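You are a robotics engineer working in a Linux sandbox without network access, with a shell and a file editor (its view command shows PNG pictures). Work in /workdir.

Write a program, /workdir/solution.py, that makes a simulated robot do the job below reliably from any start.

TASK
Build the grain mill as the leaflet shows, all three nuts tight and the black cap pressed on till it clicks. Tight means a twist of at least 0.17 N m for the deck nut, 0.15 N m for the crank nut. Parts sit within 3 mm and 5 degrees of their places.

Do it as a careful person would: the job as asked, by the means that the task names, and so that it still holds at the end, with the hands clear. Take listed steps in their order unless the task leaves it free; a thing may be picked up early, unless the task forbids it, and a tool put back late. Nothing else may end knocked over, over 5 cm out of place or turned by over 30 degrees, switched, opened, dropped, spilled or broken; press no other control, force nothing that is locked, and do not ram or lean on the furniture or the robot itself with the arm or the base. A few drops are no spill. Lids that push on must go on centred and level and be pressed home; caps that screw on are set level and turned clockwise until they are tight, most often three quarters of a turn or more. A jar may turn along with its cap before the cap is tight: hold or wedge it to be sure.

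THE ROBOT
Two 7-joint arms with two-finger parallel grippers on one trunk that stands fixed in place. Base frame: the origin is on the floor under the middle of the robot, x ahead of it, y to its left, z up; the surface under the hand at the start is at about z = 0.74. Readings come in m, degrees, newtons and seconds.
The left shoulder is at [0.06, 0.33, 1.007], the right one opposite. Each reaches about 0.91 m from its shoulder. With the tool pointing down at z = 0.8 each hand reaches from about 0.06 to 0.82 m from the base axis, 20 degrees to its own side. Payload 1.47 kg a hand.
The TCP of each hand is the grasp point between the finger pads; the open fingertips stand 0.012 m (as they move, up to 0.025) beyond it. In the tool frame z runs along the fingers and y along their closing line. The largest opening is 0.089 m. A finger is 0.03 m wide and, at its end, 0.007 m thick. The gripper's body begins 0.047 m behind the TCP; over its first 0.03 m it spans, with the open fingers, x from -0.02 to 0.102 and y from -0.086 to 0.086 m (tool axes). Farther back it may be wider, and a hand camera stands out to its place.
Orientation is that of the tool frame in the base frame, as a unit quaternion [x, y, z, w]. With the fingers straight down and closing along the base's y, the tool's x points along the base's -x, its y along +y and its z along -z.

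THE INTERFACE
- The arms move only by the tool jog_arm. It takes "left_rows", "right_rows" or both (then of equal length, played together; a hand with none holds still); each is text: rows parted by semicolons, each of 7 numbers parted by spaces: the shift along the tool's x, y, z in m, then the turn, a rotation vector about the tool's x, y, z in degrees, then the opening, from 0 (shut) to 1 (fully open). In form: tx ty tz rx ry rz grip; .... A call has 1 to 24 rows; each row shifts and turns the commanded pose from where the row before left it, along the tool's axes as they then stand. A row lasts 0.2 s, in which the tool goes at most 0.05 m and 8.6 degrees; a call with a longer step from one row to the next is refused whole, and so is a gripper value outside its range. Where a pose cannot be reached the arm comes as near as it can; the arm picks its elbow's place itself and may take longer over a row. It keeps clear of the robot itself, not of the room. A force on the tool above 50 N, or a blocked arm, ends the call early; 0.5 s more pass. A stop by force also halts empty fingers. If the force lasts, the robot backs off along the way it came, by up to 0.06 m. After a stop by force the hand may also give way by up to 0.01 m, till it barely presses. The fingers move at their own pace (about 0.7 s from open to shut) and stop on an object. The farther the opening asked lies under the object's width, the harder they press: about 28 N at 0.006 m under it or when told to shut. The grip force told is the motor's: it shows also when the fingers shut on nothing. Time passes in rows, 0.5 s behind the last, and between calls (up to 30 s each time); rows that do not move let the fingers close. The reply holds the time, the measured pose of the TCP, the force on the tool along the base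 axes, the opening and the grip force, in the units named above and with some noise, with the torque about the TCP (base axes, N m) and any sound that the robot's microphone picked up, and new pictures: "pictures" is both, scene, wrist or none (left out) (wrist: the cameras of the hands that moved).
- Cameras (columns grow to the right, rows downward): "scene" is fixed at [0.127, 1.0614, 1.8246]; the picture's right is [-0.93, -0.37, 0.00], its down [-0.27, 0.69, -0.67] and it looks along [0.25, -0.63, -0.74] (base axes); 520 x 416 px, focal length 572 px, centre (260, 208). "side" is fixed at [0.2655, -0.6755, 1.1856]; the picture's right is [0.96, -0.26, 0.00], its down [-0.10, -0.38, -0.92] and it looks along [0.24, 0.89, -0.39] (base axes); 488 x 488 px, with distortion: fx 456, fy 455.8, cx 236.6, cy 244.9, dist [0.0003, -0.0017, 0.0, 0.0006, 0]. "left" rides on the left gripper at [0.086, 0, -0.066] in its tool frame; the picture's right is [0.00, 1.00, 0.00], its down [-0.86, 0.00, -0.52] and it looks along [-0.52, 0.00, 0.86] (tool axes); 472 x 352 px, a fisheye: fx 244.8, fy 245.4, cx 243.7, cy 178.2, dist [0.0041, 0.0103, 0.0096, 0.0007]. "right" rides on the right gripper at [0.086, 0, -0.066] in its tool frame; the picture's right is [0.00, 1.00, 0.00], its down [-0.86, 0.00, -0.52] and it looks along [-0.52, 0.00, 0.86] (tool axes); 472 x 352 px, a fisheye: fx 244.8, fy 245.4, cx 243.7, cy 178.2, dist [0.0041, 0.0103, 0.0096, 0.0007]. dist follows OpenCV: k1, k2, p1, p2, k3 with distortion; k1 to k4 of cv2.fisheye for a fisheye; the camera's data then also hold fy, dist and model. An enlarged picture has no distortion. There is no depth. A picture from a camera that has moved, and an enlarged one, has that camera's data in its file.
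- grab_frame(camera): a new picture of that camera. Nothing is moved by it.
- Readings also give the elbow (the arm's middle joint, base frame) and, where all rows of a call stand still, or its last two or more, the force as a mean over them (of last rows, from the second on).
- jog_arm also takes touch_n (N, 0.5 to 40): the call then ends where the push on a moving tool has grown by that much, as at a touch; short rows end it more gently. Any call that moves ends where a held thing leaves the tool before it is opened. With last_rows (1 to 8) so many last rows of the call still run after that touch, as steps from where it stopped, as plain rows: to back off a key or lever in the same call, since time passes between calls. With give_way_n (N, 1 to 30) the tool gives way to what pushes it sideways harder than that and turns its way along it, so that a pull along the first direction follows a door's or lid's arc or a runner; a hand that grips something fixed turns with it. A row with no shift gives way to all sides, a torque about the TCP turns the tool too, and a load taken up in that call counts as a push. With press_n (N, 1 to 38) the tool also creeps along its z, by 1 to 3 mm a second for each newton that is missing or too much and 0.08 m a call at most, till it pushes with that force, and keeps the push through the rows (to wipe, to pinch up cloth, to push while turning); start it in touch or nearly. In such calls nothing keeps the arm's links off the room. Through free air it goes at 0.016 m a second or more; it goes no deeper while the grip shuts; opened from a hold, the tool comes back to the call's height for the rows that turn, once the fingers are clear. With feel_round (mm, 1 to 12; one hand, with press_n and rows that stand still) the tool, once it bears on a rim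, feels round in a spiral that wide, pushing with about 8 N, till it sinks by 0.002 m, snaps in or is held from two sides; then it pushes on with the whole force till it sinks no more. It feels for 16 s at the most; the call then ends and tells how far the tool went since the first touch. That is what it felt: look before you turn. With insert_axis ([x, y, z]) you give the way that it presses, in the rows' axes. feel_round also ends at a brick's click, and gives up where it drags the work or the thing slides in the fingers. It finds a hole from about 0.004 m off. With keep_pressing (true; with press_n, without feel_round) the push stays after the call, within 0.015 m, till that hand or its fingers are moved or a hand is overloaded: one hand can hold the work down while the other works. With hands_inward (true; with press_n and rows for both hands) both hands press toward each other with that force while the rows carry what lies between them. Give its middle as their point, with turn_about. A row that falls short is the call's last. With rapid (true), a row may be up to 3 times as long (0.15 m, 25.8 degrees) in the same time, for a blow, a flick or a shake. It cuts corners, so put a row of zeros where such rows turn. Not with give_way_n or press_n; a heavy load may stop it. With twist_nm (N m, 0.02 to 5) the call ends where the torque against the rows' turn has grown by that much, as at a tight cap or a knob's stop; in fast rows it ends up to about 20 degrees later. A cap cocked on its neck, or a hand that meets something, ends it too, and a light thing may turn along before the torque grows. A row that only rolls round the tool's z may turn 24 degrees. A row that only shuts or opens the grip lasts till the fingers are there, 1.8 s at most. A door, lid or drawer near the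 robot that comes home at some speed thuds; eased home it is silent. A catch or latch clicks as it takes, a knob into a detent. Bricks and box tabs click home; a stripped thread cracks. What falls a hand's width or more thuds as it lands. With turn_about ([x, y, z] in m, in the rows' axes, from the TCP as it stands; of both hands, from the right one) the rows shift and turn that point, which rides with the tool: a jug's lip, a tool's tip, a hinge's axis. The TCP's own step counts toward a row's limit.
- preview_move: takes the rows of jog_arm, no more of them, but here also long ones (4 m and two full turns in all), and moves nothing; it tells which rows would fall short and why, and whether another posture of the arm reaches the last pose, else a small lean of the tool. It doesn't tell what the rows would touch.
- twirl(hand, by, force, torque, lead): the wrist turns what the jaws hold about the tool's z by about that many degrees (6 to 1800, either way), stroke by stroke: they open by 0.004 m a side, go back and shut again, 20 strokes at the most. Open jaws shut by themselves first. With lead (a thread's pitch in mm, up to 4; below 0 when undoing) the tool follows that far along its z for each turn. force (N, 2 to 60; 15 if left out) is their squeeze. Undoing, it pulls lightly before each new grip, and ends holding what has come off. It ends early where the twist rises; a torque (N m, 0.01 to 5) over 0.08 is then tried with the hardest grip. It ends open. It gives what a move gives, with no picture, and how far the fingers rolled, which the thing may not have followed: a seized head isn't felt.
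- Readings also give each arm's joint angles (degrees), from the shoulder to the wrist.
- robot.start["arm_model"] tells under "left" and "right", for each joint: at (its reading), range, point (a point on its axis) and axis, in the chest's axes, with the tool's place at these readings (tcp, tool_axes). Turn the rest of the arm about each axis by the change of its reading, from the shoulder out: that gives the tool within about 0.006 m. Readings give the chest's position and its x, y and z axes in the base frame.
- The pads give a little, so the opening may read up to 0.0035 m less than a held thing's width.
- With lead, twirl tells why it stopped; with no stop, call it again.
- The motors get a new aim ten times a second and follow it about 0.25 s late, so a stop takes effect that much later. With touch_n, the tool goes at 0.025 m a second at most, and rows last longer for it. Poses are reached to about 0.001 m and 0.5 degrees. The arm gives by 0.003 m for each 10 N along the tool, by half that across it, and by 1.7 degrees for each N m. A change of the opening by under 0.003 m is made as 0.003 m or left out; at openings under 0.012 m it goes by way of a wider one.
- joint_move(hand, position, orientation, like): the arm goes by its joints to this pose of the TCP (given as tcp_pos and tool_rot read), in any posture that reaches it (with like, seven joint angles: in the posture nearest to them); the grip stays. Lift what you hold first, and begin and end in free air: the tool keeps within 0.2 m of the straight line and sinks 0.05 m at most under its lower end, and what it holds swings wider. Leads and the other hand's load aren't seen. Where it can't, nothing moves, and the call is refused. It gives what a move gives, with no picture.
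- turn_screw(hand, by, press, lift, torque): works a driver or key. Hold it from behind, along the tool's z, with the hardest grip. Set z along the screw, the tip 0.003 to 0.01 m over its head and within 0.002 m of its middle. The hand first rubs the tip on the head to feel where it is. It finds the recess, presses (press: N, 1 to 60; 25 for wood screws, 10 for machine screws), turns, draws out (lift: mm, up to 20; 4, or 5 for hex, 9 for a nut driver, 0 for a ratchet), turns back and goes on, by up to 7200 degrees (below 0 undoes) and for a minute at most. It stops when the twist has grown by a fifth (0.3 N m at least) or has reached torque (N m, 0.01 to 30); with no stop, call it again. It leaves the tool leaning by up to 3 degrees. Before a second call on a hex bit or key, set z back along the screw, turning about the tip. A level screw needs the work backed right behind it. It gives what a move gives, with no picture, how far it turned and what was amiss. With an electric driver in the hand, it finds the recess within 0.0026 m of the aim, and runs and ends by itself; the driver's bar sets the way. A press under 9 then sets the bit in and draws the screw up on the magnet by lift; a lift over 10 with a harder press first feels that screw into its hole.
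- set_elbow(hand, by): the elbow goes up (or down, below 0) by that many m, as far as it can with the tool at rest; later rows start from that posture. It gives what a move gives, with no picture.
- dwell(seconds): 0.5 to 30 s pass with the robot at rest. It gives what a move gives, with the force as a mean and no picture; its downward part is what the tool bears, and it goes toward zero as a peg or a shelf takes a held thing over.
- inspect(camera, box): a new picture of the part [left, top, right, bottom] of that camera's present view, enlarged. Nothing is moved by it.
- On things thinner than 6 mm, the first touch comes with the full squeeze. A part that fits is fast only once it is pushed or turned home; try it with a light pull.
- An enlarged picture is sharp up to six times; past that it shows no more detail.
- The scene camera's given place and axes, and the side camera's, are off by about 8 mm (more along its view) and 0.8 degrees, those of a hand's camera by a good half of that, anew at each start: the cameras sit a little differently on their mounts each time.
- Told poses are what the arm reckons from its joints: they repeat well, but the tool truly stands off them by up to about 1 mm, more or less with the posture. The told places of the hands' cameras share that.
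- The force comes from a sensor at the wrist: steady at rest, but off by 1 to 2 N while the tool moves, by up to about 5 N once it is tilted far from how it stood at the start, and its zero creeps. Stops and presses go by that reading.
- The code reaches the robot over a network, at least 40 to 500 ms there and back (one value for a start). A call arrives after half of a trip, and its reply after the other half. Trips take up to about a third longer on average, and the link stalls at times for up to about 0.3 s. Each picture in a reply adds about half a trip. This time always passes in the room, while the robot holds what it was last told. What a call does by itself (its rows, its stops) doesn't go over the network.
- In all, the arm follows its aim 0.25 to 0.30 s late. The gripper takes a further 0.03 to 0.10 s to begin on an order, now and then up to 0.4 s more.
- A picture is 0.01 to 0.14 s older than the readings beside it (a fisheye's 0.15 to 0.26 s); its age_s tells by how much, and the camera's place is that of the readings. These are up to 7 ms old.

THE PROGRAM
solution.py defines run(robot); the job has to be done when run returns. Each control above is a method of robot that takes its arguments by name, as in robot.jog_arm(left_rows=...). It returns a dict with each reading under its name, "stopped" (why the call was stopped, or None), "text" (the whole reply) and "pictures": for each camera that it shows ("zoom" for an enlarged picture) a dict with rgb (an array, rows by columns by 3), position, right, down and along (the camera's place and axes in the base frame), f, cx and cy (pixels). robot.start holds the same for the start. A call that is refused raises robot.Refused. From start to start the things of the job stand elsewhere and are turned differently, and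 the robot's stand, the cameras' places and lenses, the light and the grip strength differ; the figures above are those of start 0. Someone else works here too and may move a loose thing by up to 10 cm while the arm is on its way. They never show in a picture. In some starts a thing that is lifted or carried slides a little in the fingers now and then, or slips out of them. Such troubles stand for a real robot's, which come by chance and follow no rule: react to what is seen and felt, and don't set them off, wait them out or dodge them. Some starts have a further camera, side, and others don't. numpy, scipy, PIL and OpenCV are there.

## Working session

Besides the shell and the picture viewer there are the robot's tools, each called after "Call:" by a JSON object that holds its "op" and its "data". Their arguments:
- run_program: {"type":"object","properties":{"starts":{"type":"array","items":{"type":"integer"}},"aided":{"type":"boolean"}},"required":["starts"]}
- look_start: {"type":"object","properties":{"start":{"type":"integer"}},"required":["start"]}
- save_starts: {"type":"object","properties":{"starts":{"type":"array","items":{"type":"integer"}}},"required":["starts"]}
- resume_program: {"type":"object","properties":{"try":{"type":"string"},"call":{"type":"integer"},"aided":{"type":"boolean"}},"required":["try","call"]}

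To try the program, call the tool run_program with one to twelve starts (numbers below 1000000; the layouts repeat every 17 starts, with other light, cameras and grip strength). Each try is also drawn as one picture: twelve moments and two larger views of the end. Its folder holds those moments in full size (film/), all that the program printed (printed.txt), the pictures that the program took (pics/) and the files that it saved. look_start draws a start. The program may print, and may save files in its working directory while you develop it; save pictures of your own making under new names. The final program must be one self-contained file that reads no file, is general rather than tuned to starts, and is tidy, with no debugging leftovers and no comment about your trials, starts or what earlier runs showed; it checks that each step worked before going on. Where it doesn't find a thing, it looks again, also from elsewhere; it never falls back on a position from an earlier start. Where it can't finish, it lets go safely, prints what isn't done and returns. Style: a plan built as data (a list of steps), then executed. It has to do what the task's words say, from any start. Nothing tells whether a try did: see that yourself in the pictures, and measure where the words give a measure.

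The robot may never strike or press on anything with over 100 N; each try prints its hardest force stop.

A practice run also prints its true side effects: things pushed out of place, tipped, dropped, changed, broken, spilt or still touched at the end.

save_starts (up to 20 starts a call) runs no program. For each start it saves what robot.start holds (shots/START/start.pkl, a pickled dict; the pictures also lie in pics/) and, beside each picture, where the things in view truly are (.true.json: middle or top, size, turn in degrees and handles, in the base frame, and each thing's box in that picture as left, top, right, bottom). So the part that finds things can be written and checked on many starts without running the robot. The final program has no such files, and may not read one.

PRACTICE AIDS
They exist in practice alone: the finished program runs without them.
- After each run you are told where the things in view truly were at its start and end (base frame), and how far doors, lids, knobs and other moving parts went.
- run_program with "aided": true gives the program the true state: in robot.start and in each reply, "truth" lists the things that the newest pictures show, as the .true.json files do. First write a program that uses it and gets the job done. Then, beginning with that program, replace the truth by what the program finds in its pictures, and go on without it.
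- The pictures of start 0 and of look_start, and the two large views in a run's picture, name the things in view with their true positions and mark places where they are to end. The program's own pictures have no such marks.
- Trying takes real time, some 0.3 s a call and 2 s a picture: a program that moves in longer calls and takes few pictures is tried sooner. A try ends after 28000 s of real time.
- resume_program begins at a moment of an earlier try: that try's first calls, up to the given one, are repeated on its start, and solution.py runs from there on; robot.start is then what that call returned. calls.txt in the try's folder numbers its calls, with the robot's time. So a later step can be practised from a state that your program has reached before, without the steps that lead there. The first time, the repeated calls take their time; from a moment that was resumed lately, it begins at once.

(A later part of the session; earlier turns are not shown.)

```bash
cd /workdir && cat src/e_arm.py src/f_plan.py
```

```text
# ----------------------------------------------------------------------------
# One arm: reach, moves and pictures
# ----------------------------------------------------------------------------

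UPPER_ARM, FOREARM, WRIST_OFFSET, WRIST_TO_TCP = 297.7, 351.2, 76.0, 247.0
ROWS_A_CALL = 24


class Trouble(Exception):
    """A step did not go as it should."""


class Dropped(Trouble):
    """The held part has left the fingers."""


def tool_pose(position, bearing, lean=0.0):
    """Fingers down, the camera toward the bearing, and the fingertips swung that way by the lean."""
    return frame(position, (0, 0, bearing)) @ spin(y=-lean) @ spin(x=180)


def bearing_of(tool):
    return math.degrees(math.atan2(tool[0, 1], -tool[1, 1]))


class Arm:
    def __init__(self, robot, side):
        self.robot, self.side = robot, side
        self.outward = 1 if side == 'left' else -1
        start = robot.start
        self.shoulder = 1000 * (np.array(start['chest position']) + start['arm_model'][side]['point'][0])
        self.lens = start['pictures'][side]
        self.frame_size = np.array(self.lens['rgb'].shape[1::-1])
        self.clicked = False
        self.held = self.dropped = self.in_hand = self.held_width = None
        self.note(start)
        self.aim, self.opening = self.pose, FULL_OPENING
        self.mount = self.told_mount = inverse(self.pose) @ told_pose(self.lens)
        self.parking = tool_pose((560, 600 * self.outward, 1050), 30 * self.outward)

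    def call(self, control, **arguments):
        try:
            return getattr(self.robot, control)(**arguments)
        except self.robot.Refused as refusal:
            raise Trouble(f'the robot refused: {refusal}') from None

    def note(self, reply):
        """Takes over this arm's readings."""
        self.reply = reply
        self.pose = frame(1000 * np.array(reply[f'{self.side}_tcp_pos']))
        self.pose[:3, :3] = Rotation.from_quat(reply[f'{self.side}_tool_rot']).as_matrix()
        self.force = np.array(reply[f'{self.side}_contact_force'])
        self.torque = np.array(reply[f'{self.side}_ft_torque'])
        self.width = 1000 * reply[f'{self.side}_gripper_width']
        self.joints = reply[f'{self.side}_joint angles']
        self.at_rest = False
        self.clicked |= any(word in str(reply.get('heard')) for word in ('snap', 'click'))
        if self.held and ('left the tool' in str(reply.get('stopped')) or self.width < self.held_width - 4):
            self.aim, self.dropped, self.held = self.pose, self.held, None
            raise Dropped(f'the {self.dropped.kind} slipped out of the fingers')

    @property
    def widest(self):
        """The opening that leaves the camera the best view without letting go of anything."""
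        return self.opening if self.held else FULL_OPENING

    # Reach

    def azimuth(self, pose):
        x, y, _ = pose[:3, 3] - self.shoulder
        return math.degrees(math.atan2(y, x))

    def posture(self, tools):
        """Wrist distance and joint angles with the elbow up, for a stack of tool poses."""
        along = tools[..., :3, 2]
        foot = tools[..., :3, 3] - WRIST_TO_TCP * along - self.shoulder
        offset = unit(foot * [1, 1, 0])
        for _ in range(6):
            wrist = foot - WRIST_OFFSET * offset
            span = norm(wrist)
            level = unit(wrist * [1, 1, 0])
            rise = np.arcsin(wrist[..., 2] / span)
            bend_low = np.arccos(np.clip((span ** 2 + FOREARM ** 2 - UPPER_ARM ** 2) / (2 * span * FOREARM), -1, 1))
            bend_high = np.arccos(np.clip((span ** 2 - FOREARM ** 2 + UPPER_ARM ** 2) / (2 * span * UPPER_ARM), -1, 1))
            pitch = (rise - bend_low - math.radians(12.75))[..., None]
            forearm, above = level * np.cos(pitch) + UP * np.sin(pitch), UP * np.cos(pitch) - level * np.sin(pitch)
            offset = unit(forearm - along * np.sum(forearm * along, -1, keepdims=True))
        mirror = -self.outward
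        joints = np.degrees([
            mirror * np.arctan2(level[..., 1], level[..., 0]),
            math.radians(79.84) - rise - bend_high,
            0 * span,
            math.radians(22.9) + bend_low + bend_high,
            mirror * np.arctan2(np.sum(along * np.cross(UP, level), -1), -np.sum(along * above, -1)),
            np.arccos(np.clip(np.sum(forearm * along, -1), -1, 1)),
            mirror * np.arctan2(-np.sum(offset * tools[..., :3, 1], -1), np.sum(offset * tools[..., :3, 0], -1))])
        return span, joints

    def strain(self, tools):
        """0 for poses that suit the arm, more near its limits, and infinite beyond them."""
        span, joints = self.posture(np.asarray(tools))
        slack = np.array([(644 - span) / 45, (span - 200) / 100, (165 - np.abs(joints[6])) / 30,
                          (joints[5] - 12) / 25, (115 - np.abs(joints[4])) / 60])
        return np.where(slack.min(0) < 0, np.inf, np.sum(np.maximum(1 - slack, 0) ** 2, 0))

    # Moves

    def line(self, start, end, step=45.0, turn=8.0):
        """Poses along a straight move; the wrist rolls the way that keeps it within its range."""
        first, last = (self.azimuth(p) + wrap(bearing_of(p) - self.azimuth(p)) for p in (start, end))
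        unturned = spin(z=-first) @ start
        rest = rotation_vector(inverse(unturned) @ spin(z=-last) @ end)
        way = end[:3, 3] - start[:3, 3]
        count = max(1, math.ceil(norm(way) / step), math.ceil((abs(last - first) + norm(rest)) / turn))
        poses = []
        for part in np.arange(1, count + 1) / count:
            pose = spin(z=first + part * (last - first)) @ unturned @ frame(turn=part * rest)
            pose[:3, 3] = start[:3, 3] + part * way
            poses.append(pose)
        return poses

    def rows(self, poses, openings):
        steps = [inverse(a) @ b for a, b in zip([self.aim] + poses, poses)]
        return '; '.join(' '.join(f'{v:.6f}' for v in (*s[:3, 3] / 1000, *rotation_vector(s), o / FULL_OPENING))
                         for s, o in zip(steps, openings))

    def follow(self, poses, openings=None, **options):
        """Jogs through the poses. Returns why it stopped early, or None."""
        openings = openings or [self.opening] * len(poses)
        for first in range(0, len(poses), ROWS_A_CALL):
            part = slice(first, first + ROWS_A_CALL)
            reply = self.call('jog_arm', **{f'{self.side}_rows': self.rows(poses[part], openings[part])}, **options)
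            self.note(reply)
            self.aim, self.opening = poses[part][-1], openings[part][-1]
            reason = reply['stopped'] or next((key for key in reply if 'out of reach' in key), None)
            if reason:
                self.rest()                 # the arm springs back after a stop
                self.aim = self.pose
                return reason
        return None

    def route(self, *targets, step=45.0):
        return [pose for start, end in zip((self.aim,) + targets, targets) for pose in self.line(start, end, step)]

    def move(self, *targets, step=45.0, **options):
        return self.follow(self.route(*targets, step=step), **options)

    def settle(self, target):
        """Aims anew, in free air, till the readings agree with the target."""
        for _ in range(2):
            miss = change_between(self.pose, target)
            if norm(miss[:2]) < 0.45 and abs(miss[2]) < 0.9 and norm(miss[3:]) < 0.4:
                break
            self.aim = self.pose
            self.move(target, target, step=15)

    def within_reach(self, pose):
        """The pose, drawn toward the shoulder if the arm cannot stretch that far."""
        inward = unit((self.shoulder - pose[:3, 3]) * [1, 1, 0])
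        while self.posture(pose)[0] > 642:
            pose = moved(pose, 2 * inward)
        return pose

    def stretched(self, pose):
        """The pose, pushed away from the shoulder till the upper arm leans forward."""
        outward = unit((pose[:3, 3] - self.shoulder) * [1, 1, 0])
        while self.posture(pose)[1][1] < 15:
            pose = moved(pose, 5 * outward)
        return pose

    def jaws(self, opening):
        self.follow([self.aim], [float(np.clip(opening, 0, FULL_OPENING))])

    def rest(self):
        """Waits till the readings stand still."""
        while not self.at_rest:
            before = self.pose
            self.note(self.call('dwell', seconds=0.5))
            self.at_rest = norm(before[:3, 3] - self.pose[:3, 3]) < 1.0

    def unwind(self, target):
        """Goes to the pose by its joints, into the plain elbow-up posture."""
        self.note(self.call('joint_move', hand=self.side, position=list(target[:3, 3] / 1000),
                            orientation=list(Rotation.from_matrix(target[:3, :3]).as_quat()),
                            like=[float(j) for j in self.posture(target)[1]]))
        self.aim = target

    # Pictures

    def fisheye_pixels(self, tool, points):
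        rays = apply(inverse(tool @ self.mount), points)
        off = np.hypot(rays[:, 0], rays[:, 1])
        angle = np.arctan2(off, rays[:, 2])
        bent = angle * (1 + sum(k * angle ** (2 * i + 2) for i, k in enumerate(self.lens['dist'])))
        return rays[:, :2] * (bent / np.maximum(off, 1e-9))[:, None] * [self.lens['f'], self.lens['fy']] \
            + [self.lens['cx'], self.lens['cy']]

    def would_see(self, tool, points):
        """Which points the camera would see past the fingers and what they hold."""
        pixels = self.fisheye_pixels(tool, points)
        bodies = [(finger_shape(round(self.opening)), tool)] + ([(self.held.shape, tool @ self.in_hand)] if self.held else [])
        return np.all((pixels > 10) & (pixels < self.frame_size - 10), 1) & ~hidden(points, (tool @ self.mount)[:3, 3], bodies)

    def picture(self, points, most=300):
        """An enlarged picture that takes in these points. The arm has to be at rest, since pictures come late."""
        self.rest()
        pixels, size = self.fisheye_pixels(self.pose, points), self.frame_size
        low, high = np.clip(pixels.min(0), 0, size), np.clip(pixels.max(0), 0, size)
        side = int(np.clip((high - low).max() + 12, 78, most))
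        corner = np.clip((low + high - side) / 2, 0, size - side).astype(int)
        zoom = self.call('inspect', camera=self.side, box=[int(v) for v in (*corner, *(corner + side))])['pictures']['zoom']
        tool = told_pose(zoom) @ inverse(self.told_mount)       # the camera's axes are told more finely than the tool's
        tool[:3, 3] = self.pose[:3, 3]
        return View(zoom, tool, self.mount, self.width)

    def pose_to_see(self, point, bearing, lean, distance, above=5.0):
        """The tool pose that has the point at this distance, so many degrees off the lens axis, away from the fingers."""
        tool = tool_pose((0, 0, 0), bearing, lean)
        ray = distance * np.array([0, -math.sin(math.radians(above)), math.cos(math.radians(above))])
        return moved(tool, np.asarray(point) - apply(tool @ self.mount, ray))


# ----------------------------------------------------------------------------
# The plan
# ----------------------------------------------------------------------------

ALL_ROUND = tuple(range(0, 360, 15))
ENDWISE = (0, 180)
CROSSWISE = (90, 270)
FOURFOLD = ENDWISE + CROSSWISE


@dataclass(frozen=True)
class Grip:
    """A way to hold a part."""
    width: float
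    low: float                  # height of the pads' lowest corner
    bearings: tuple = ALL_ROUND
    at: tuple = (0, 0)
    broad: bool = False         # the pads lie on faces, and not along a line
    spare: float = 12.0         # opening beyond the width on the way in
    leans: tuple = (0, 10, 20, 30, 40, 50)
    cost: float = 0.0
    rest: np.ndarray = field(default_factory=frame)     # the part's pose in the frame that these measures hold for

    def tool(self, bearing, lean):
        """The tool's pose in the part's frame."""
        tip = finger_reach(self.width)
        touch = (0, 0, tip - 10) if self.broad else (-14 * math.sqrt(min(lean / 40, 1)), 0, tip)
        tool = tool_pose((0, 0, 0), bearing, lean)
        x, y, _ = apply(tool, touch)
        lowest = apply(tool, (-PAD_HALF_WIDTH, 0, tip))[2]
        return inverse(self.rest) @ moved(tool, (self.at[0] - x, self.at[1] - y, self.low - lowest))


@dataclass(frozen=True)
class Righting:
    """A way in which a part lies after a fall, and how to hold it so that leaning the hand stands it up again."""
    tipped: float               # the angle of its axis as it lies
    width: float
    spot: tuple                 # where it is gripped
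    touch: tuple                # where that spot comes on the pads: along the tool's x, and back from the tips
    take_lean: float
    put_lean: float = 60.0
    side: float = 0.0           # how it is turned about its axis
    either_end: bool = False    # its two ends are alike
    bearings, leans, spare, cost = (0,), (0,), 12.0, 0.0

    def tool(self, bearing, lean):
        """The tool's pose in the part's frame."""
        along, back = self.touch
        return tool_pose(self.spot, bearing - self.side, self.tipped + self.take_lean + lean) \
            @ shift(x=-along, z=back - finger_reach(self.width))

    def lying(self, shape):
        return resting(shape, self.tipped, self.side)

    def let_go(self, shape):
        """The part's pose when it is let go; it drops the rest of the way by itself."""
        return resting(shape, self.tipped + self.take_lean - self.put_lean, self.side)

    def carrying(self, shape):
        """A grip on the same spot, to move the part as it lies."""
        x, y, z = apply(self.lying(shape), self.spot)
        return Grip(self.width, max(z - 7, 1), ENDWISE, (x, y), cost=2, rest=self.lying(shape))


RIGHTINGS = {
    'plain panel': [Righting(90, 85.6, (0, 0, 52), (13, 2), -25, 65, side=90, either_end=True)],
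    'notched panel': [Righting(90, 85.6, (0, 0, 52), (13, 2), -25, 65, side=90)],
    'bridge': [Righting(90, 22, (0, 0, 17), (-13, 5), 0, side=90)],
    'spindle': [Righting(92.7, 7.8, (0, 0, 82), (12, 2.5), -25)],
    'gap ring': [Righting(90, 21, (0, 0, 3.5), (-11, 5), 0, either_end=True)],
    'cone burr': [Righting(107, 30, (0, 0, 8), (-8, 5), -10)],
    'ring burr': [Righting(73, 58, (0, 0, 22.5), (-4, 6), -13)],
    'deck nut': [Righting(90, 22.4, (0, 0, 6), (-11, 5), 0, either_end=True)],
    'sleeve': [Righting(90, 17.9, (0, 0, 34), (8, 4), -30, either_end=True)],
    'crank': [Righting(96, 6.9, (72.3, 0, 34), (13, 2.5), -30, side=side) for side in CROSSWISE],
    'crank nut': [Righting(90, 25.4, (0, 0, 5.5), (-11, 5), 0, either_end=True)],
    'crank grip': [Righting(90, 25, (0, 0, 18), (0, 4), -28, either_end=True)],
    'cap': [Righting(90, 16, (0, 0, 5.5), (-11, 5), 0), Righting(180, 16, (0, 0, 5), (4, 3), -20)],
}
HOPPER_TIPPED = 53.3            # it is too wide to grip as it lies, so it is pushed back onto its foot
FALLS = {kind: [(way.tipped, way.side) for way in ways] for kind, ways in RIGHTINGS.items()} | {'hopper': [(HOPPER_TIPPED, 0)]}

PANEL_GRIPS = [Grip(7.8, 50, ENDWISE, broad=True), Grip(85.6, 58, CROSSWISE, broad=True, cost=1.5)]

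GRIPS = {
    'plain panel': PANEL_GRIPS,
    'notched panel': PANEL_GRIPS,
    'drawer': [Grip(7.7, 45, ENDWISE, (0, -37.15), broad=True), Grip(73, 52, CROSSWISE, (0, -37.15), cost=2)],
    'bridge': [Grip(22, 2, ENDWISE, broad=True), Grip(22, 12.5, cost=1)],
    'spindle': [Grip(7.8, 75, FOURFOLD, broad=True, spare=20)],
    'gap ring': [Grip(21, 1)],
    'cone burr': [Grip(25.6, 11.7, FOURFOLD, spare=18, leans=(0,))],
    'deck': [Grip(39, 1, ENDWISE, (0, 40.5 * s), spare=10) for s in (-1, 1)]
            + [Grip(39, 1, CROSSWISE, (40.5 * s, 0), spare=10) for s in (-1, 1)],
    'ring burr': [Grip(58, 19)],
    'deck nut': [Grip(22.4, 2.5)],
    'hopper': [Grip(27, 32, (340, 0, 20, 160, 180, 200))],
    'sleeve': [Grip(17.9, 34)],
    'crank': [Grip(11.7, 1.5, ENDWISE, (32, 0), broad=True), Grip(6.9, 20, at=(72.3, 0), broad=True, cost=1)],
    'crank nut': [Grip(25.4, 2.5)],
    'crank grip': [Grip(25, 8)],
    'cap': [Grip(16, 2)],
}


@dataclass(frozen=True)
class Step:
    """A part comes down onto its guide, to its place in the guide's frame."""
    name: str
    kind: str
    guide: str
    place: tuple
    turns: tuple = ALL_ROUND    # the headings, against the guide's, that are as good as each other
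    slide: float = 0.0          # how far above its place it may be let go, to slide home in its guide
    through: tuple = ()         # a part whose middle it has to pass as well, and from what height on down
    hook: float = 0.0           # the height at which its tabs meet the notches
    nudge: float = 0.0          # how far it is pushed along the guide's x, to take up its play
    push: float = 5.0           # N, at which lowering stops
    wiggle: float = 0.6         # how far it is turned to and fro if it does not go in
    short: float = 0.0          # how far above its place it comes to rest, to be screwed or pressed home
    twist: float = 0.0          # N m, for a nut
    finish: str = ''


STEPS = [
    Step('back panel', 'plain panel', 'base', (0, 48, 18.5), ENDWISE, slide=50),
    Step('left panel', 'notched panel', 'base', (-48, 0, 18.5), CROSSWISE, slide=50, nudge=-2),
    Step('right panel', 'notched panel', 'base', (48, 0, 18.5), CROSSWISE, slide=50, nudge=2),
    Step('drawer', 'drawer', 'base', (0, -14.2, 18), (0,), slide=30),
    Step('bridge', 'bridge', 'base', (0, 0, 53), ENDWISE, slide=15, hook=35.4, push=3),
    Step('spindle', 'spindle', 'bridge', (0, 0, 3), FOURFOLD),
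    Step('gap ring', 'gap ring', 'spindle', (0, 0, 21), slide=45),
    Step('cone burr', 'cone burr', 'spindle', (0, 0, 28), FOURFOLD, slide=35, wiggle=5),
    Step('deck', 'deck', 'base', (0, 0, 93), ENDWISE, slide=16),
    Step('ring burr', 'ring burr', 'deck', (0, 0, -6), slide=10),
    Step('front deck nut', 'deck nut', 'deck', (-48, -48, 12), short=6.4, twist=0.17, finish='tighten_deck_nut'),
    Step('back deck nut', 'deck nut', 'deck', (48, 48, 12), short=6.4, twist=0.17, finish='tighten_deck_nut'),
    Step('hopper', 'hopper', 'ring burr', (0, 0, 20), ENDWISE),
    Step('sleeve', 'sleeve', 'spindle', (0, 0, 49), slide=20, through=('hopper', 51)),
    Step('crank', 'crank', 'spindle', (0, 0, 99), FOURFOLD, wiggle=5),
    Step('crank nut', 'crank nut', 'spindle', (0, 0, 111), short=6.4, twist=0.15, finish='tighten_crank_nut'),
    Step('crank grip', 'crank grip', 'crank', (72.3, 0, 12)),
    Step('cap', 'cap', 'crank', (72.3, 0, 42), short=2, finish='press_cap'),
]
```

```bash
cd /workdir && cat src/g_bench.py src/j_run.py
```

```text
# ----------------------------------------------------------------------------
# What is where, and the ways between
# ----------------------------------------------------------------------------

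TABLE_BODY = Shape([Box((250, 1100), 900, (TABLE - 50, TABLE))], pitch=500), np.eye(4)
SWING_HEIGHT = TABLE + 300
TABLE_SPOTS = [(480, 490), (730, 490), (730, 200), (480, 200), (480, -380), (730, -380), (730, -90), (480, -90)]


@dataclass(eq=False)
class Thing:
    kind: str
    pose: np.ndarray
    origin: np.ndarray = None   # where it was taken up
    bad_holds: tuple = ()       # poses of the tool, in its frame, in which taking it went wrong

    @property
    def shape(self):
        return SHAPES[self.kind]

    @property
    def body(self):
        return self.shape, self.pose

    @property
    def middle(self):
        return apply(self.pose, self.shape.middle)

    @property
    def fallen(self):
        return tilt(self.pose) > 45

    @property
    def righting(self):
        """The way in which it lies, if it has fallen."""
        return max(RIGHTINGS[self.kind], key=lambda righting: righting.lying(self.shape)[2, :3] @ self.pose[2, :3])

    @property
    def grips(self):
        return [self.righting, self.righting.carrying(self.shape)] if self.fallen else GRIPS[self.kind]


def standing(pose):
    return frame((*pose[:2, 3], TABLE), (0, 0, heading(pose)))


class Bench:
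    """The things on the table, the mill as far as it is built, and the two arms."""

    def __init__(self, robot):
        self.arms = [Arm(robot, side) for side in ('left', 'right')]
        self.loose, self.mill, self.walls = [], {}, []
        self.missing = []       # things as they were thought to be, when a close look did not find them

    def bodies(self, but=None):
        return [thing.body for thing in (*self.loose, *self.mill.values()) if thing is not but]

    def obstacles(self, but=None):
        return self.bodies(but) + self.walls

    def stock(self, kind):
        """The loose things of this kind, the nearest first."""
        return sorted((thing for thing in self.loose if thing.kind == kind), key=lambda thing: thing.pose[0, 3])

    # Ways

    def gap(self, arm, tool, opening, reach=12.0):
        """The least gap between the hand, with what it holds, and all else."""
        bodies = hand_bodies(tool, opening)
        if arm.held:
            bodies.append((arm.held.shape, tool @ arm.in_hand))
        other = self.other(arm)
        others = self.obstacles() + hand_bodies(other.pose, other.opening) + [TABLE_BODY]
        return min(clearance(body, others, reach) for body in bodies)

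    def travel(self, arm, target, opening=None):
        """Goes up as far as needed, across, and down to the target."""
        opening = arm.opening if opening is None else opening
        arm.aim = start = arm.pose
        room = 22 if arm.held else 15

        def gap(pose):
            return self.gap(arm, pose, max(opening, arm.opening), room + 1)

        ends = [(pose[:3, 3], gap(pose) - 1) for pose in (start, target)]
        tight = min(3, *(least for _, least in ends))

        def wanted(pose):
            return min(room, *(least + 0.2 * norm((pose[:3, 3] - place)[:2]) for place, least in ends))

        for height in np.arange(max(start[2, 3], target[2, 3]), TABLE + 500, 25):
            corners = [raised(pose, height - pose[2, 3]) for pose in (start, target)]
            across = [arm.within_reach(pose) for pose in corners[:1] + arm.line(*corners, step=30)]
            up, down = arm.line(start, across[0], step=30), arm.line(across[-1], target, step=30)
            if all(gap(pose) >= wanted(pose) for pose in across) and all(gap(pose) >= tight for pose in up + down):
                break
        else:
            raise Trouble('no free way for the hand')
        poses = arm.route(*up, *across[1:], *down, target)
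        reason = arm.follow(poses, [opening] * len(poses))
        if reason:
            raise Trouble(f'the arm was stopped on its way: {reason}')

    def swing(self, arm, target):
        """Goes by the joints, high over everything, to above the target. That brings the elbow back up."""
        def high(pose):
            return arm.within_reach(raised(pose, max(SWING_HEIGHT - pose[2, 3], 0)))

        if arm.pose[2, 3] < SWING_HEIGHT - 10:
            self.travel(arm, high(arm.pose))
        arm.unwind(arm.stretched(high(target)))

    def park(self, arm):
        if norm(arm.pose[:3, 3] - arm.parking[:3, 3]) > 5:
            self.swing(arm, arm.parking)

    def withdraw(self):
        for arm in self.arms:
            self.park(arm)

    def take_turn(self, arm):
        """Gets the other arm out of this one's way."""
        self.park(self.other(arm))

    def get_ready(self, arm, target):
        """Gets the other arm out of the way, and this one into a plain posture for the target."""
        self.take_turn(arm)
        if arm.joints[1] < 0 or not -15 < arm.joints[2] < 60:
            self.swing(arm, target)

    def head_for(self, arm, target, opening=None):
        self.get_ready(arm, target)
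        self.travel(arm, target, opening)

    def other(self, arm):
        return self.arms[self.arms[0] is arm]

    def nearer_arm(self, point):
        return self.arms[int(point[1] < 0)]

    # The first look round

    def overview(self, arm, spot, distance=450.0):
        """A picture of the table round this spot, from high above."""
        point = np.array([*spot, TABLE])
        far = norm((point - arm.shoulder)[:2]) > 560
        self.head_for(arm, arm.within_reach(arm.pose_to_see(point, 0, 30 if far else 15, distance, 14)), arm.widest)
        camera = arm.pose @ arm.mount
        square = apply(inverse(camera), point) + 0.445 * distance * np.array([(1, 0, 0), (-1, 0, 0), (0, 1, 0), (0, -1, 0)])
        return arm.picture(apply(camera, square))

    def survey(self):
        """Looks the table over, finds the base, calibrates both hand cameras on it and finds the parts."""
        views, self.mill = [], {}
        self.withdraw()
        for spot in TABLE_SPOTS:
            arm = self.nearer_arm(spot)
            views.append((arm, self.overview(arm, spot)))
        masks = [paint_masks(view) for _, view in views]
        self.walls = [slab for (_, view), mask in zip(views, masks) for slab in leaflets(view, mask)]
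        seen = [sighting for (_, view), mask in zip(views, masks) for sighting in sightings('base', view, mask)]
        if not seen:
            raise Trouble('the base is nowhere to be seen')
        self.mill['base'] = Thing('base', standing(max(seen, key=lambda sighting: sighting.score).pose))
        for arm in reversed(self.arms):
            self.calibrate(arm)
        for arm, view in views:
            view.pose = view.tool @ arm.mount
        self.adopt([sighting for (_, view), mask in zip(views, masks) for kind in STOCK
                    for sighting in sightings(kind, view, mask)], STOCK)

    def calibrate(self, arm):
        """Views the base from four sides, to learn how the camera sits and which way round the base stands."""
        self.take_turn(arm)
        base = self.mill['base']
        views, fits = [], {quarter: [] for quarter in FOURFOLD}
        for turn, lean in ((-100, 0), (-45, 25), (45, 25), (100, 0)):
            def cost(choice):
                off_turn, off_lean, above = choice
                tool = arm.pose_to_see(base.middle, arm.azimuth(base.pose) + turn + off_turn, lean + off_lean, 280, above)
                return arm.strain(tool) + abs(off_turn) / 40 + abs(off_lean) / 15 + abs(above - 8) / 20 \
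                    + 10 * (tool[2, 3] < TABLE + 195), tool
            choices = itertools.product((-30, -15, 0, 15, 30), (-20, -10, 0, 10, 20, 30), (0, 8, 16))
            self.travel(arm, min(map(cost, choices), key=lambda entry: entry[0])[1])
            view = arm.picture(apply(base.pose, 1.1 * base.shape.corners))
            pose, score = best_shift(*base.body, view, grid(25, 1.2), 3)
            if score > 0.4:
                views.append(view)
                for quarter, found in fits.items():
                    found.append(fit_edges(base.shape, pose @ spin(z=quarter), view, belief([10, 10, 10, 2, 2, 3]),
                                           widths=(6, 5, 4, 3, 2, 1.5, 1, 1)))
        if len(views) < 3:
            raise Trouble('the base is not where it was seen')
        quarter = max(fits, key=lambda quarter: sum(fit.support for fit in fits[quarter]))
        error, pose = solve_mount(views, fits[quarter], base.pose @ spin(z=quarter))
        arm.mount, base.pose = arm.mount @ error, standing(pose)

    def search(self, kind):
        """Looks for a thing of this kind: where it was last, and then all over the table. One that has not been taken
        out of its rack or stand is sought together with that."""
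        last = next((thing for thing in reversed(self.missing) if thing.kind == kind), self.mill['base'])
        sought = kind
        if kind in HOLDERS and last.origin is None:
            sought = HOLDERS[kind]
            self.loose = [thing for thing in self.loose if HOLDERS.get(thing.kind, thing.kind) != sought]
        if sought == 'rack':
            sought = list(RACK_LOADS)[sum(part.kind in HOLDERS for part in self.mill.values())]
        for spot in [last.middle[:2]] + sorted(TABLE_SPOTS, key=lambda spot: norm(spot - last.middle[:2])):
            view = self.overview(self.nearer_arm(spot), spot)
            self.adopt([sighting for masks in (paint_masks(view), masks_without(view, self.bodies()))
                        for fall in [(0, 0)] + FALLS.get(sought, []) for sighting in sightings(sought, view, masks, *fall)
                        if not self.disproved(sighting)], {sought: 1})
            for thing in self.stock(kind):
                thing.origin = last.origin
            if self.stock(kind):
                return
        self.missing = [thing for thing in self.missing if thing.kind != kind] + [last] * (last.origin is not None)
        raise Trouble(f'the {kind} is nowhere to be seen')

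    def disproved(self, sighting):
        return any(thing.kind == sighting.kind and norm(thing.pose[:3, 3] - sighting.pose[:3, 3]) < 4
                   and abs(tilt(thing.pose) - tilt(sighting.pose)) < 45 for thing in self.missing)

    def adopt(self, seen, wanted):
        """Takes the best sightings as things, so many of each kind as wanted. Those far from the base count for less."""
        wanted = dict(wanted)

        def worth(sighting):
            away = norm(sighting.pose[:2, 3] - self.mill['base'].pose[:2, 3])
            return sighting.score * math.exp(-(max(away - 400, 0) / 250) ** 2) - 0.3

        seen = sorted((sighting for sighting in seen if worth(sighting) > 0), key=worth, reverse=True)
        for sighting in sorted(best_together(seen, wanted, worth), key=worth, reverse=True) + seen:
            body = SHAPES[sighting.kind], sighting.pose
            if wanted.get(sighting.kind) and not any(overlap(body, other) for other in self.bodies()):
                wanted[sighting.kind] -= 1
                self.loose += [Thing(kind, sighting.pose @ frame(at))
                               for kind, at in MADE_OF.get(sighting.kind, [(sighting.kind, (0, 0, 0))])]


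# ----------------------------------------------------------------------------
# The whole job
# ----------------------------------------------------------------------------

TRIES = 7


@dataclass(frozen=True)
class Task:
    name: str
    action: Callable
    steps: tuple = ()


def steps_named(name):
    return tuple(step for step in STEPS if step.name == name)


PLAN = [
    Task('find the parts', Builder.survey),
    Task('move the parts that the mill would shut in', Builder.bring_forward),
    *(Task(f'fit the {step.name}', Builder.fit, (step,)) for step in STEPS),
    Task('point the crank as on the leaflet', Builder.point_crank, steps_named('crank nut')),
    Task('point the hopper as on the leaflet', Builder.point_hopper, steps_named('hopper')),
]
WITHDRAW = Task('take the hands clear', Builder.withdraw)


def carry_out(builder, task):
    """Does the task, starting afresh with empty hands after each trouble. Returns whether it is done."""
    for _ in range(TRIES):
        try:
            builder.clear_hands()
            task.action(builder, *task.steps)
            return True
        except Trouble as trouble:
            print(f'{task.name}: {trouble}')
    return False


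def run(robot):
    builder = Builder(robot)
    undone = list(itertools.dropwhile(lambda task: carry_out(builder, task), PLAN))
    if not carry_out(builder, WITHDRAW):
        undone.append(WITHDRAW)
    print('Not done: ' + '; '.join(task.name for task in undone) if undone else 'The mill is built.')
```

```bash
cd /workdir && sed -n 1,290p src/h_work.py
```

```text
# ----------------------------------------------------------------------------
# Fetching a part and putting it in its place
# ----------------------------------------------------------------------------

# How far each part of the mill may stand off where it was thought: shifts, then turns, about its origin.
PLAY = {
    'base': (1, 1, 0.4, 0.05, 0.05, 0.3),
    'deck': (1, 1, 0.4, 0.1, 0.1, 0.4),
    'spindle': (0.4, 0.4, 0.3, 2, 2, 6),
    'ring burr': (0.8, 0.8, 0.3, 0.5, 0.5, 0.01),
    'crank': (1.5, 1.5, 0.4, 1, 1, 6),
}
SOME_PLAY = (0.8, 0.8, 0.3, 0.5, 0.5, 1)
IN_HOLDER = {'rack': (8, 8, 0.6, 3, 0.2, 3), 'stand': (4, 4, 0.5, 2, 2, 8)}

SEATED = 2.5
SWINGS = (-4, 4, -8, 8)
TAB_EDGE = np.array([0, 7.8, 3.9])      # a lower edge of the bridge's tabs

# What is tried in turn on a part that stays on a rim: shifts along x and y, a share of its wiggle, and of its push.
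SIDE_STEPS = [(0.38 * math.sqrt(k + 2) * math.cos(2.4 * k), 0.38 * math.sqrt(k + 2) * math.sin(2.4 * k),
               min(k / 6, 1) * math.sin(1.7 * k), 1 + k // 12) for k in range(36)]


@dataclass
class Choice:
    """Which hand takes a part, how, and which way round the part goes in."""
    arm: Arm
    grip: Grip
    hold: np.ndarray            # the tool's pose in the part's frame
    seat: int                   # which of the seats offered
    slide: float


class NotSeen(Trouble):
    def __init__(self, name):
        super().__init__(f'the {name} is not where it should be')
        self.name = name


class Fitter(Bench):
    landmark = 'base'           # the part that shows best where the mill stands

    # Looking closely

    def look(self, arm, thing, prior, reach, guesses=(), heights=(0,)):
        """Fits the thing to a new picture, near its pose or one of the guesses. Returns None if it is not there."""
        view = arm.picture(np.concatenate([apply(raised(thing.pose, h), thing.shape.sparse) for h in (min(heights), max(heights))]))
        bodies = self.bodies(but=thing)
        if arm.held and arm.held is not thing:
            bodies.append((arm.held.shape, view.tool @ arm.in_hand))
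        axes = arm.pose[:3, [0, 2]] if thing is arm.held else np.eye(3)[:, :2]
        fit = find_near(thing.shape, [thing.pose, *guesses], view, prior, bodies, reach, axes, heights)
        return fit.pose if fit.support > 0.35 else None

    def locate(self, arm, thing, reach, any_heading=False):
        """Measures a loose thing anew. If it is gone, it counts as missing."""
        period = 360 if thing.fallen else LOOKS[thing.kind][1]
        turns = range(6, 90, 6) if any_heading and period == 90 else (-3, 3, -8, 8) if period else ()
        spread = PROPPED if is_slab(thing.kind, thing.pose) else STANDING
        if thing.kind in HOLDERS and not thing.fallen:
            spread = IN_HOLDER[HOLDERS[thing.kind]]
        pose = self.look(arm, thing, belief(spread, levelled(thing.pose)), reach,
                         [turned(thing.pose, thing.middle, turn * UP) for turn in turns])
        if pose is None:
            self.loose.remove(thing)
            self.missing.append(thing)
            raise Trouble(f'the {thing.kind} is no longer where it was')
        thing.pose = pose

    def measure_hold(self, arm, swings=()):
        """Measures how the held part sits in the hand. It may have slid down, or swung about the pads. Returns
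        whether it was found."""
        arm.rest()
        part, pads = arm.held, apply(arm.pose, (0, 0, finger_reach(arm.width) - 6))
        part.pose = arm.pose @ arm.in_hand
        slides = -np.arange(0, np.clip(apply(part.pose, part.shape.sparse)[:, 2].max() - pads[2] + 10, 6, 24), 1.5)
        pose = self.look(arm, part, belief((1.0, 0.5, 1.0, 1, 2, 1), arm.pose, pads - part.pose[:3, 3]), 1.8,
                         [turned(part.pose, pads, swing * arm.pose[:3, 1]) for swing in swings], slides)
        if pose is not None:
            part.pose, arm.in_hand = pose, inverse(arm.pose) @ pose
        return pose is not None

    def confirm_hold(self, arm):
        if not self.measure_hold(arm) and not self.measure_hold(arm, SWINGS):
            raise Trouble(f'the {arm.held.kind} is not in the hand as it should be')

    def measure_part(self, arm, name, heights=(0,)):
        """Measures a part of the mill; the landmark takes all the others along."""
        part, guesses = self.mill[name], []
        if name == 'spindle':
            guesses = [part.pose @ spin(z=turn) for turn in (-6, 6, -12, 12)]
        if name == 'crank':                 # it droops when it is let go
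            guesses = [turned(part.pose, part.pose[:3, 3], turn * UP) @ spin(y=droop)
                       for turn in range(-12, 13, 4) for droop in ((0,) if 'crank nut' in self.mill else (0, 6))]
        pose = self.look(arm, part, belief(PLAY.get(name, SOME_PLAY)), 4 if len(heights) == 1 else 2.5, guesses, heights)
        if pose is None:
            raise NotSeen(name)
        if name == self.landmark:
            self.shift_mill(name, pose)
        part.pose = pose

    def viewpoints(self, arm, near, names):
        """Yields poses, well apart, from which the camera sees the landmark and these parts. Those near this one come first."""
        things, bodies = [self.mill[name] for name in (self.landmark, *names)], self.bodies()
        points = [apply(thing.pose, thing.shape.sparse[::len(thing.shape.sparse) // 100 + 1]) for thing in things]
        tools = [moved(near, apply(spin(z=bearing_of(near)), offset))
                 for offset in itertools.product((0, -40, -80, -120), (0, -70, 70), (0, 40, 80))]
        tools += [arm.pose_to_see(things[-1].middle, arm.azimuth(things[-1].pose) + turn, 20, 240, 15) for turn in (-70, 0, 70)]
        tools = [tool for tool in tools if np.isfinite(arm.strain(tool)) and self.gap(arm, tool, arm.widest, 6) >= 3] or [near]

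        def seen(tool, some):
            eye = (tool @ arm.mount)[:3, 3]
            return np.sum(arm.would_see(tool, some) & ~hidden(some, eye, bodies) & (norm(some - eye) < 400))

        counts = np.array([[seen(tool, some) for some in points] for tool in tools])
        away = np.array([norm(change_between(near, tool) * (1, 1, 1, 8, 8, 8)) for tool in tools])
        worth = np.minimum(counts / (counts.max(0) + 1), 0.6).sum(1) - np.minimum(away / 500, 0.5)
        while True:
            best = tools[np.argmax(worth)]
            yield best
            worth -= [norm(tool[:3, 3] - best[:3, 3]) < 60 for tool in tools]

    def view_mill(self, arm, near, *names, heights=(0,)):
        """Goes to where the landmark and these parts show, and measures them; from elsewhere if one is not seen."""
        for spare, tool in zip((2, 1, 0), self.viewpoints(arm, arm.within_reach(near), names)):
            self.travel(arm, tool, arm.widest)
            self.shift_mill('base', standing(self.mill['base'].pose))
            try:
                for name in dict.fromkeys((self.landmark, *names)):
                    self.measure_part(arm, name, heights if name in names else (0,))
                return
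            except NotSeen as not_seen:
                if not spare:
                    raise
                if not_seen.name == 'base':
                    self.find_base(arm)

    def find_base(self, arm):
        """Seeks the base from high above, in case it was moved."""
        view = self.overview(arm, self.mill['base'].middle[:2])
        seen = [sighting for sighting in sightings('base', view, paint_masks(view)) if sighting.score > 0.3]
        if seen:
            pose = standing(max(seen, key=lambda sighting: sighting.score).pose)
            turn = heading(self.mill['base'].pose) - heading(pose)
            self.shift_mill('base', pose @ spin(z=turn - wrap(turn, 90)))

    def shift_mill(self, name, pose):
        change = pose @ inverse(self.mill[name].pose)
        for part in self.mill.values():
            part.pose = squared(change @ part.pose)

    # Choosing a way

    def seat(self, step, turn):
        return self.mill[step.guide].pose @ frame(step.place, (0, 0, turn))

    def clear_height(self, shape, pose, others, gap=5.0):
        """How far above this pose the shape is clear of the others, from there on up."""
        return next((h + 2 for h in range(150, -1, -2) if clearance((shape, raised(pose, h)), others, gap + 1) < gap), 0)

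    def can_take(self, thing, grip, hold):
        others, pose = self.obstacles(but=thing) + [TABLE_BODY], above_table(*thing.body)
        opening = min(grip.width + grip.spare, FULL_OPENING)
        return all(clearance(body, others, 5) > (0.3 if height == 0 else 3) and clearance(body, [(thing.shape, pose)], 3) > 0.5
                   for height in (0, 10, 25, 50, 80) for body in hand_bodies(raised(pose @ hold, height), opening))

    def lowest_release(self, thing, tool, grip, hover):
        """How far above this pose the hand has to stop, to come down and open without touching the mill."""
        others = self.obstacles(but=thing) + [TABLE_BODY]

        def free(height):
            return all(clearance(body, others, 3) > 0.8 for opening in (grip.width, min(grip.width + 6, FULL_OPENING))
                       for body in hand_bodies(raised(tool, height), opening))

        blocked = next((height for height in range(5 * (hover // 5 + 1), -1, -5) if not free(height)), None)
        return 0 if blocked is None else next((blocked + up for up in range(1, 5) if free(blocked + up)), blocked + 5)

    def choose(self, thing, seats, slide=0.0):
        """The hand and grip that suit both where the part lies and one of the seats, or None."""
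        seats = np.array(seats)
        hover = self.clear_height(thing.shape, seats[0], [part.body for part in self.mill.values()])
        options = []
        for arm, grip in itertools.product(self.arms, thing.grips):
            for lean in grip.leans:
                holds = np.array([grip.tool(bearing, lean) for bearing in grip.bearings])
                takes, puts = thing.pose @ holds, seats[:, None] @ holds
                costs = np.maximum(arm.strain(takes), arm.strain(raised(takes, 40))) + grip.cost + lean / 60 \
                    + np.maximum(arm.strain(puts), arm.strain(raised(puts, hover))) \
                    + np.maximum(-arm.outward * thing.pose[1, 3] - 50, 0) / 200 \
                    + (np.abs(arm.posture(takes)[1][6]) + np.abs(arm.posture(puts)[1][6])) / 600
                for bad in thing.bad_holds:
                    costs += 2 * (norm(holds[:, :3, 3] - bad[:3, 3]) < 25) * (np.abs(holds[:, :3, 1] @ bad[:3, 1]) > 0.9)
                options += [(costs[t, b], arm, grip, holds[b], t) for t, b in np.argwhere(np.isfinite(costs))]
        best, best_cost, known = None, np.inf, {}
        for cost, arm, grip, hold, t in sorted(options, key=lambda option: option[0]):
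            if cost >= best_cost:
                break
            take, put = ('take', *np.round(hold, 2).flat), ('put', *np.round(seats[t] @ hold, 2).flat)
            if take not in known:
                known[take] = self.can_take(thing, grip, hold)
            if known[take] and put not in known:
                known[put] = self.lowest_release(thing, seats[t] @ hold, grip, hover)
            if known[take] and known[put] <= slide and cost + known[put] / 25 < best_cost:
                best, best_cost = Choice(arm, grip, hold, t, known[put]), cost + known[put] / 25
        return best

    def turns(self, step):
        return step.turns

    def seats(self, step):
        return [self.seat(step, turn) for turn in step.turns]

    def ahead(self, step):
        """The bench as it will be when this step is due."""
        later = copy.copy(self)
        later.loose, later.mill = list(self.loose), dict(self.mill)
        for earlier in itertools.takewhile(lambda earlier: earlier.name != step.name, STEPS):
            if earlier.name not in later.mill:
                later.loose = [thing for thing in later.loose if thing not in later.stock(earlier.kind)[:1]]
                later.mill[earlier.name] = Thing(earlier.kind, later.seat(earlier, later.turns(earlier)[0]))
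        return later

    # Fetching

    def fetch(self, thing, seats, slide=0.0):
        """Takes the thing up in a way that suits one of the seats. Returns the choice."""
        def chosen():
            choice = self.choose(thing, seats, slide)
            if not choice:
                raise Trouble(f'no hand can take the {thing.kind} as it stands')
            return choice

        choice = chosen()
        arm = choice.arm
        tips = apply(thing.pose @ choice.hold, [(s * PAD_HALF_WIDTH, 0, finger_reach(choice.grip.width)) for s in (-1, 1)])
        rise = max(apply(thing.pose, thing.shape.corners)[:, 2].max() - tips[:, 2].min(), 0) + 8
        lookouts = [arm.within_reach(raised(thing.pose @ choice.hold, rise + up) @ shift(z=-back))
                    for up, back in ((15, 50), (40, 20), (65, 0), (90, 0), (120, 0))]
        self.take_turn(arm)
        self.head_for(arm, max(lookouts, key=lambda tool: self.gap(arm, tool, FULL_OPENING, 6)), FULL_OPENING)
        self.locate(arm, thing, 8, any_heading=True)
        if thing.kind in ('spindle', 'cone burr'):
            choice = chosen()
        self.grasp(thing, choice, rise)
        return choice

    def bare_spots(self, thing):
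        """Yields spots of the table that have room for the thing, the handiest first."""
        angles = 2 * np.pi * samples(16)
        ring = max(thing.shape.radius + 12, 45) * np.stack([np.cos(angles), np.sin(angles), 0 * angles], 1)
        for middle in (0, 250, -250):
            view = self.overview(self.nearer_arm((470, middle)), (470, middle))
            bare = masks_without(view, [thing.body])['table']
            for spot in sorted(itertools.product(range(340, 641, 25), range(middle - 150, middle + 151, 25)),
                               key=lambda spot: math.hypot(spot[0] - 460, spot[1] / 2)):
                outline = view.project(ring + (*spot, TABLE))
                if view.shows(outline).all() and bare[patch_of(view, outline) > 0].mean() > 0.98:
                    yield spot

    def carry(self, thing, seats):
        """Takes the thing to one of these poses on the table, if a hand can. Returns whether it did."""
        seats = [seat for seat in seats if clearance((thing.shape, seat), self.obstacles(but=thing)) > 8]
        for _ in range(2 if thing.fallen and thing.righting.either_end else 1):
            if seats and self.choose(thing, seats):
                choice = self.fetch(thing, seats)
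                self.set_down(choice.arm, seats[choice.seat])
                return True
            if thing.fallen and thing.righting.either_end:
                thing.pose = turned(thing.pose, thing.middle, 180 * thing.pose[:3, :3] @ thing.righting.lying(thing.shape)[2, :3])
        return False

    def relay(self, step, thing):
        """Puts the thing on a bare spot from which a hand can take it to its place when its step is due. One that has
        fallen is stood up, or else laid down so that it can be."""
        later, fallen, failure = self.ahead(step), thing.fallen, Trouble(f'no hand can take the {thing.kind} to its place')
        lying, let_go = (thing.righting.lying(thing.shape), thing.righting.let_go(thing.shape)) if fallen else (frame(), frame())
        if not self.choose(thing, [raised(thing.pose, 150)]) and not self.choose(thing, [thing.pose], np.inf):
            raise failure
        for spot in itertools.islice(self.bare_spots(thing), 30):
            places = [frame((*spot, TABLE), (0, 0, turn)) for turn in range(0, 360, 45)]
            goals, slide = later.seats(step), step.slide
            if thing.kind != 'spindle':
                upright = resting(thing.shape, 0, thing.righting.side) if fallen else frame()
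                handy = [place for place in places if later.choose(Thing(thing.kind, place @ upright), goals, slide)]
                goals, slide = [place @ let_go for place in handy], 0
                if self.carry(thing, goals):
                    thing.pose = thing.pose @ inverse(let_go) @ upright
```

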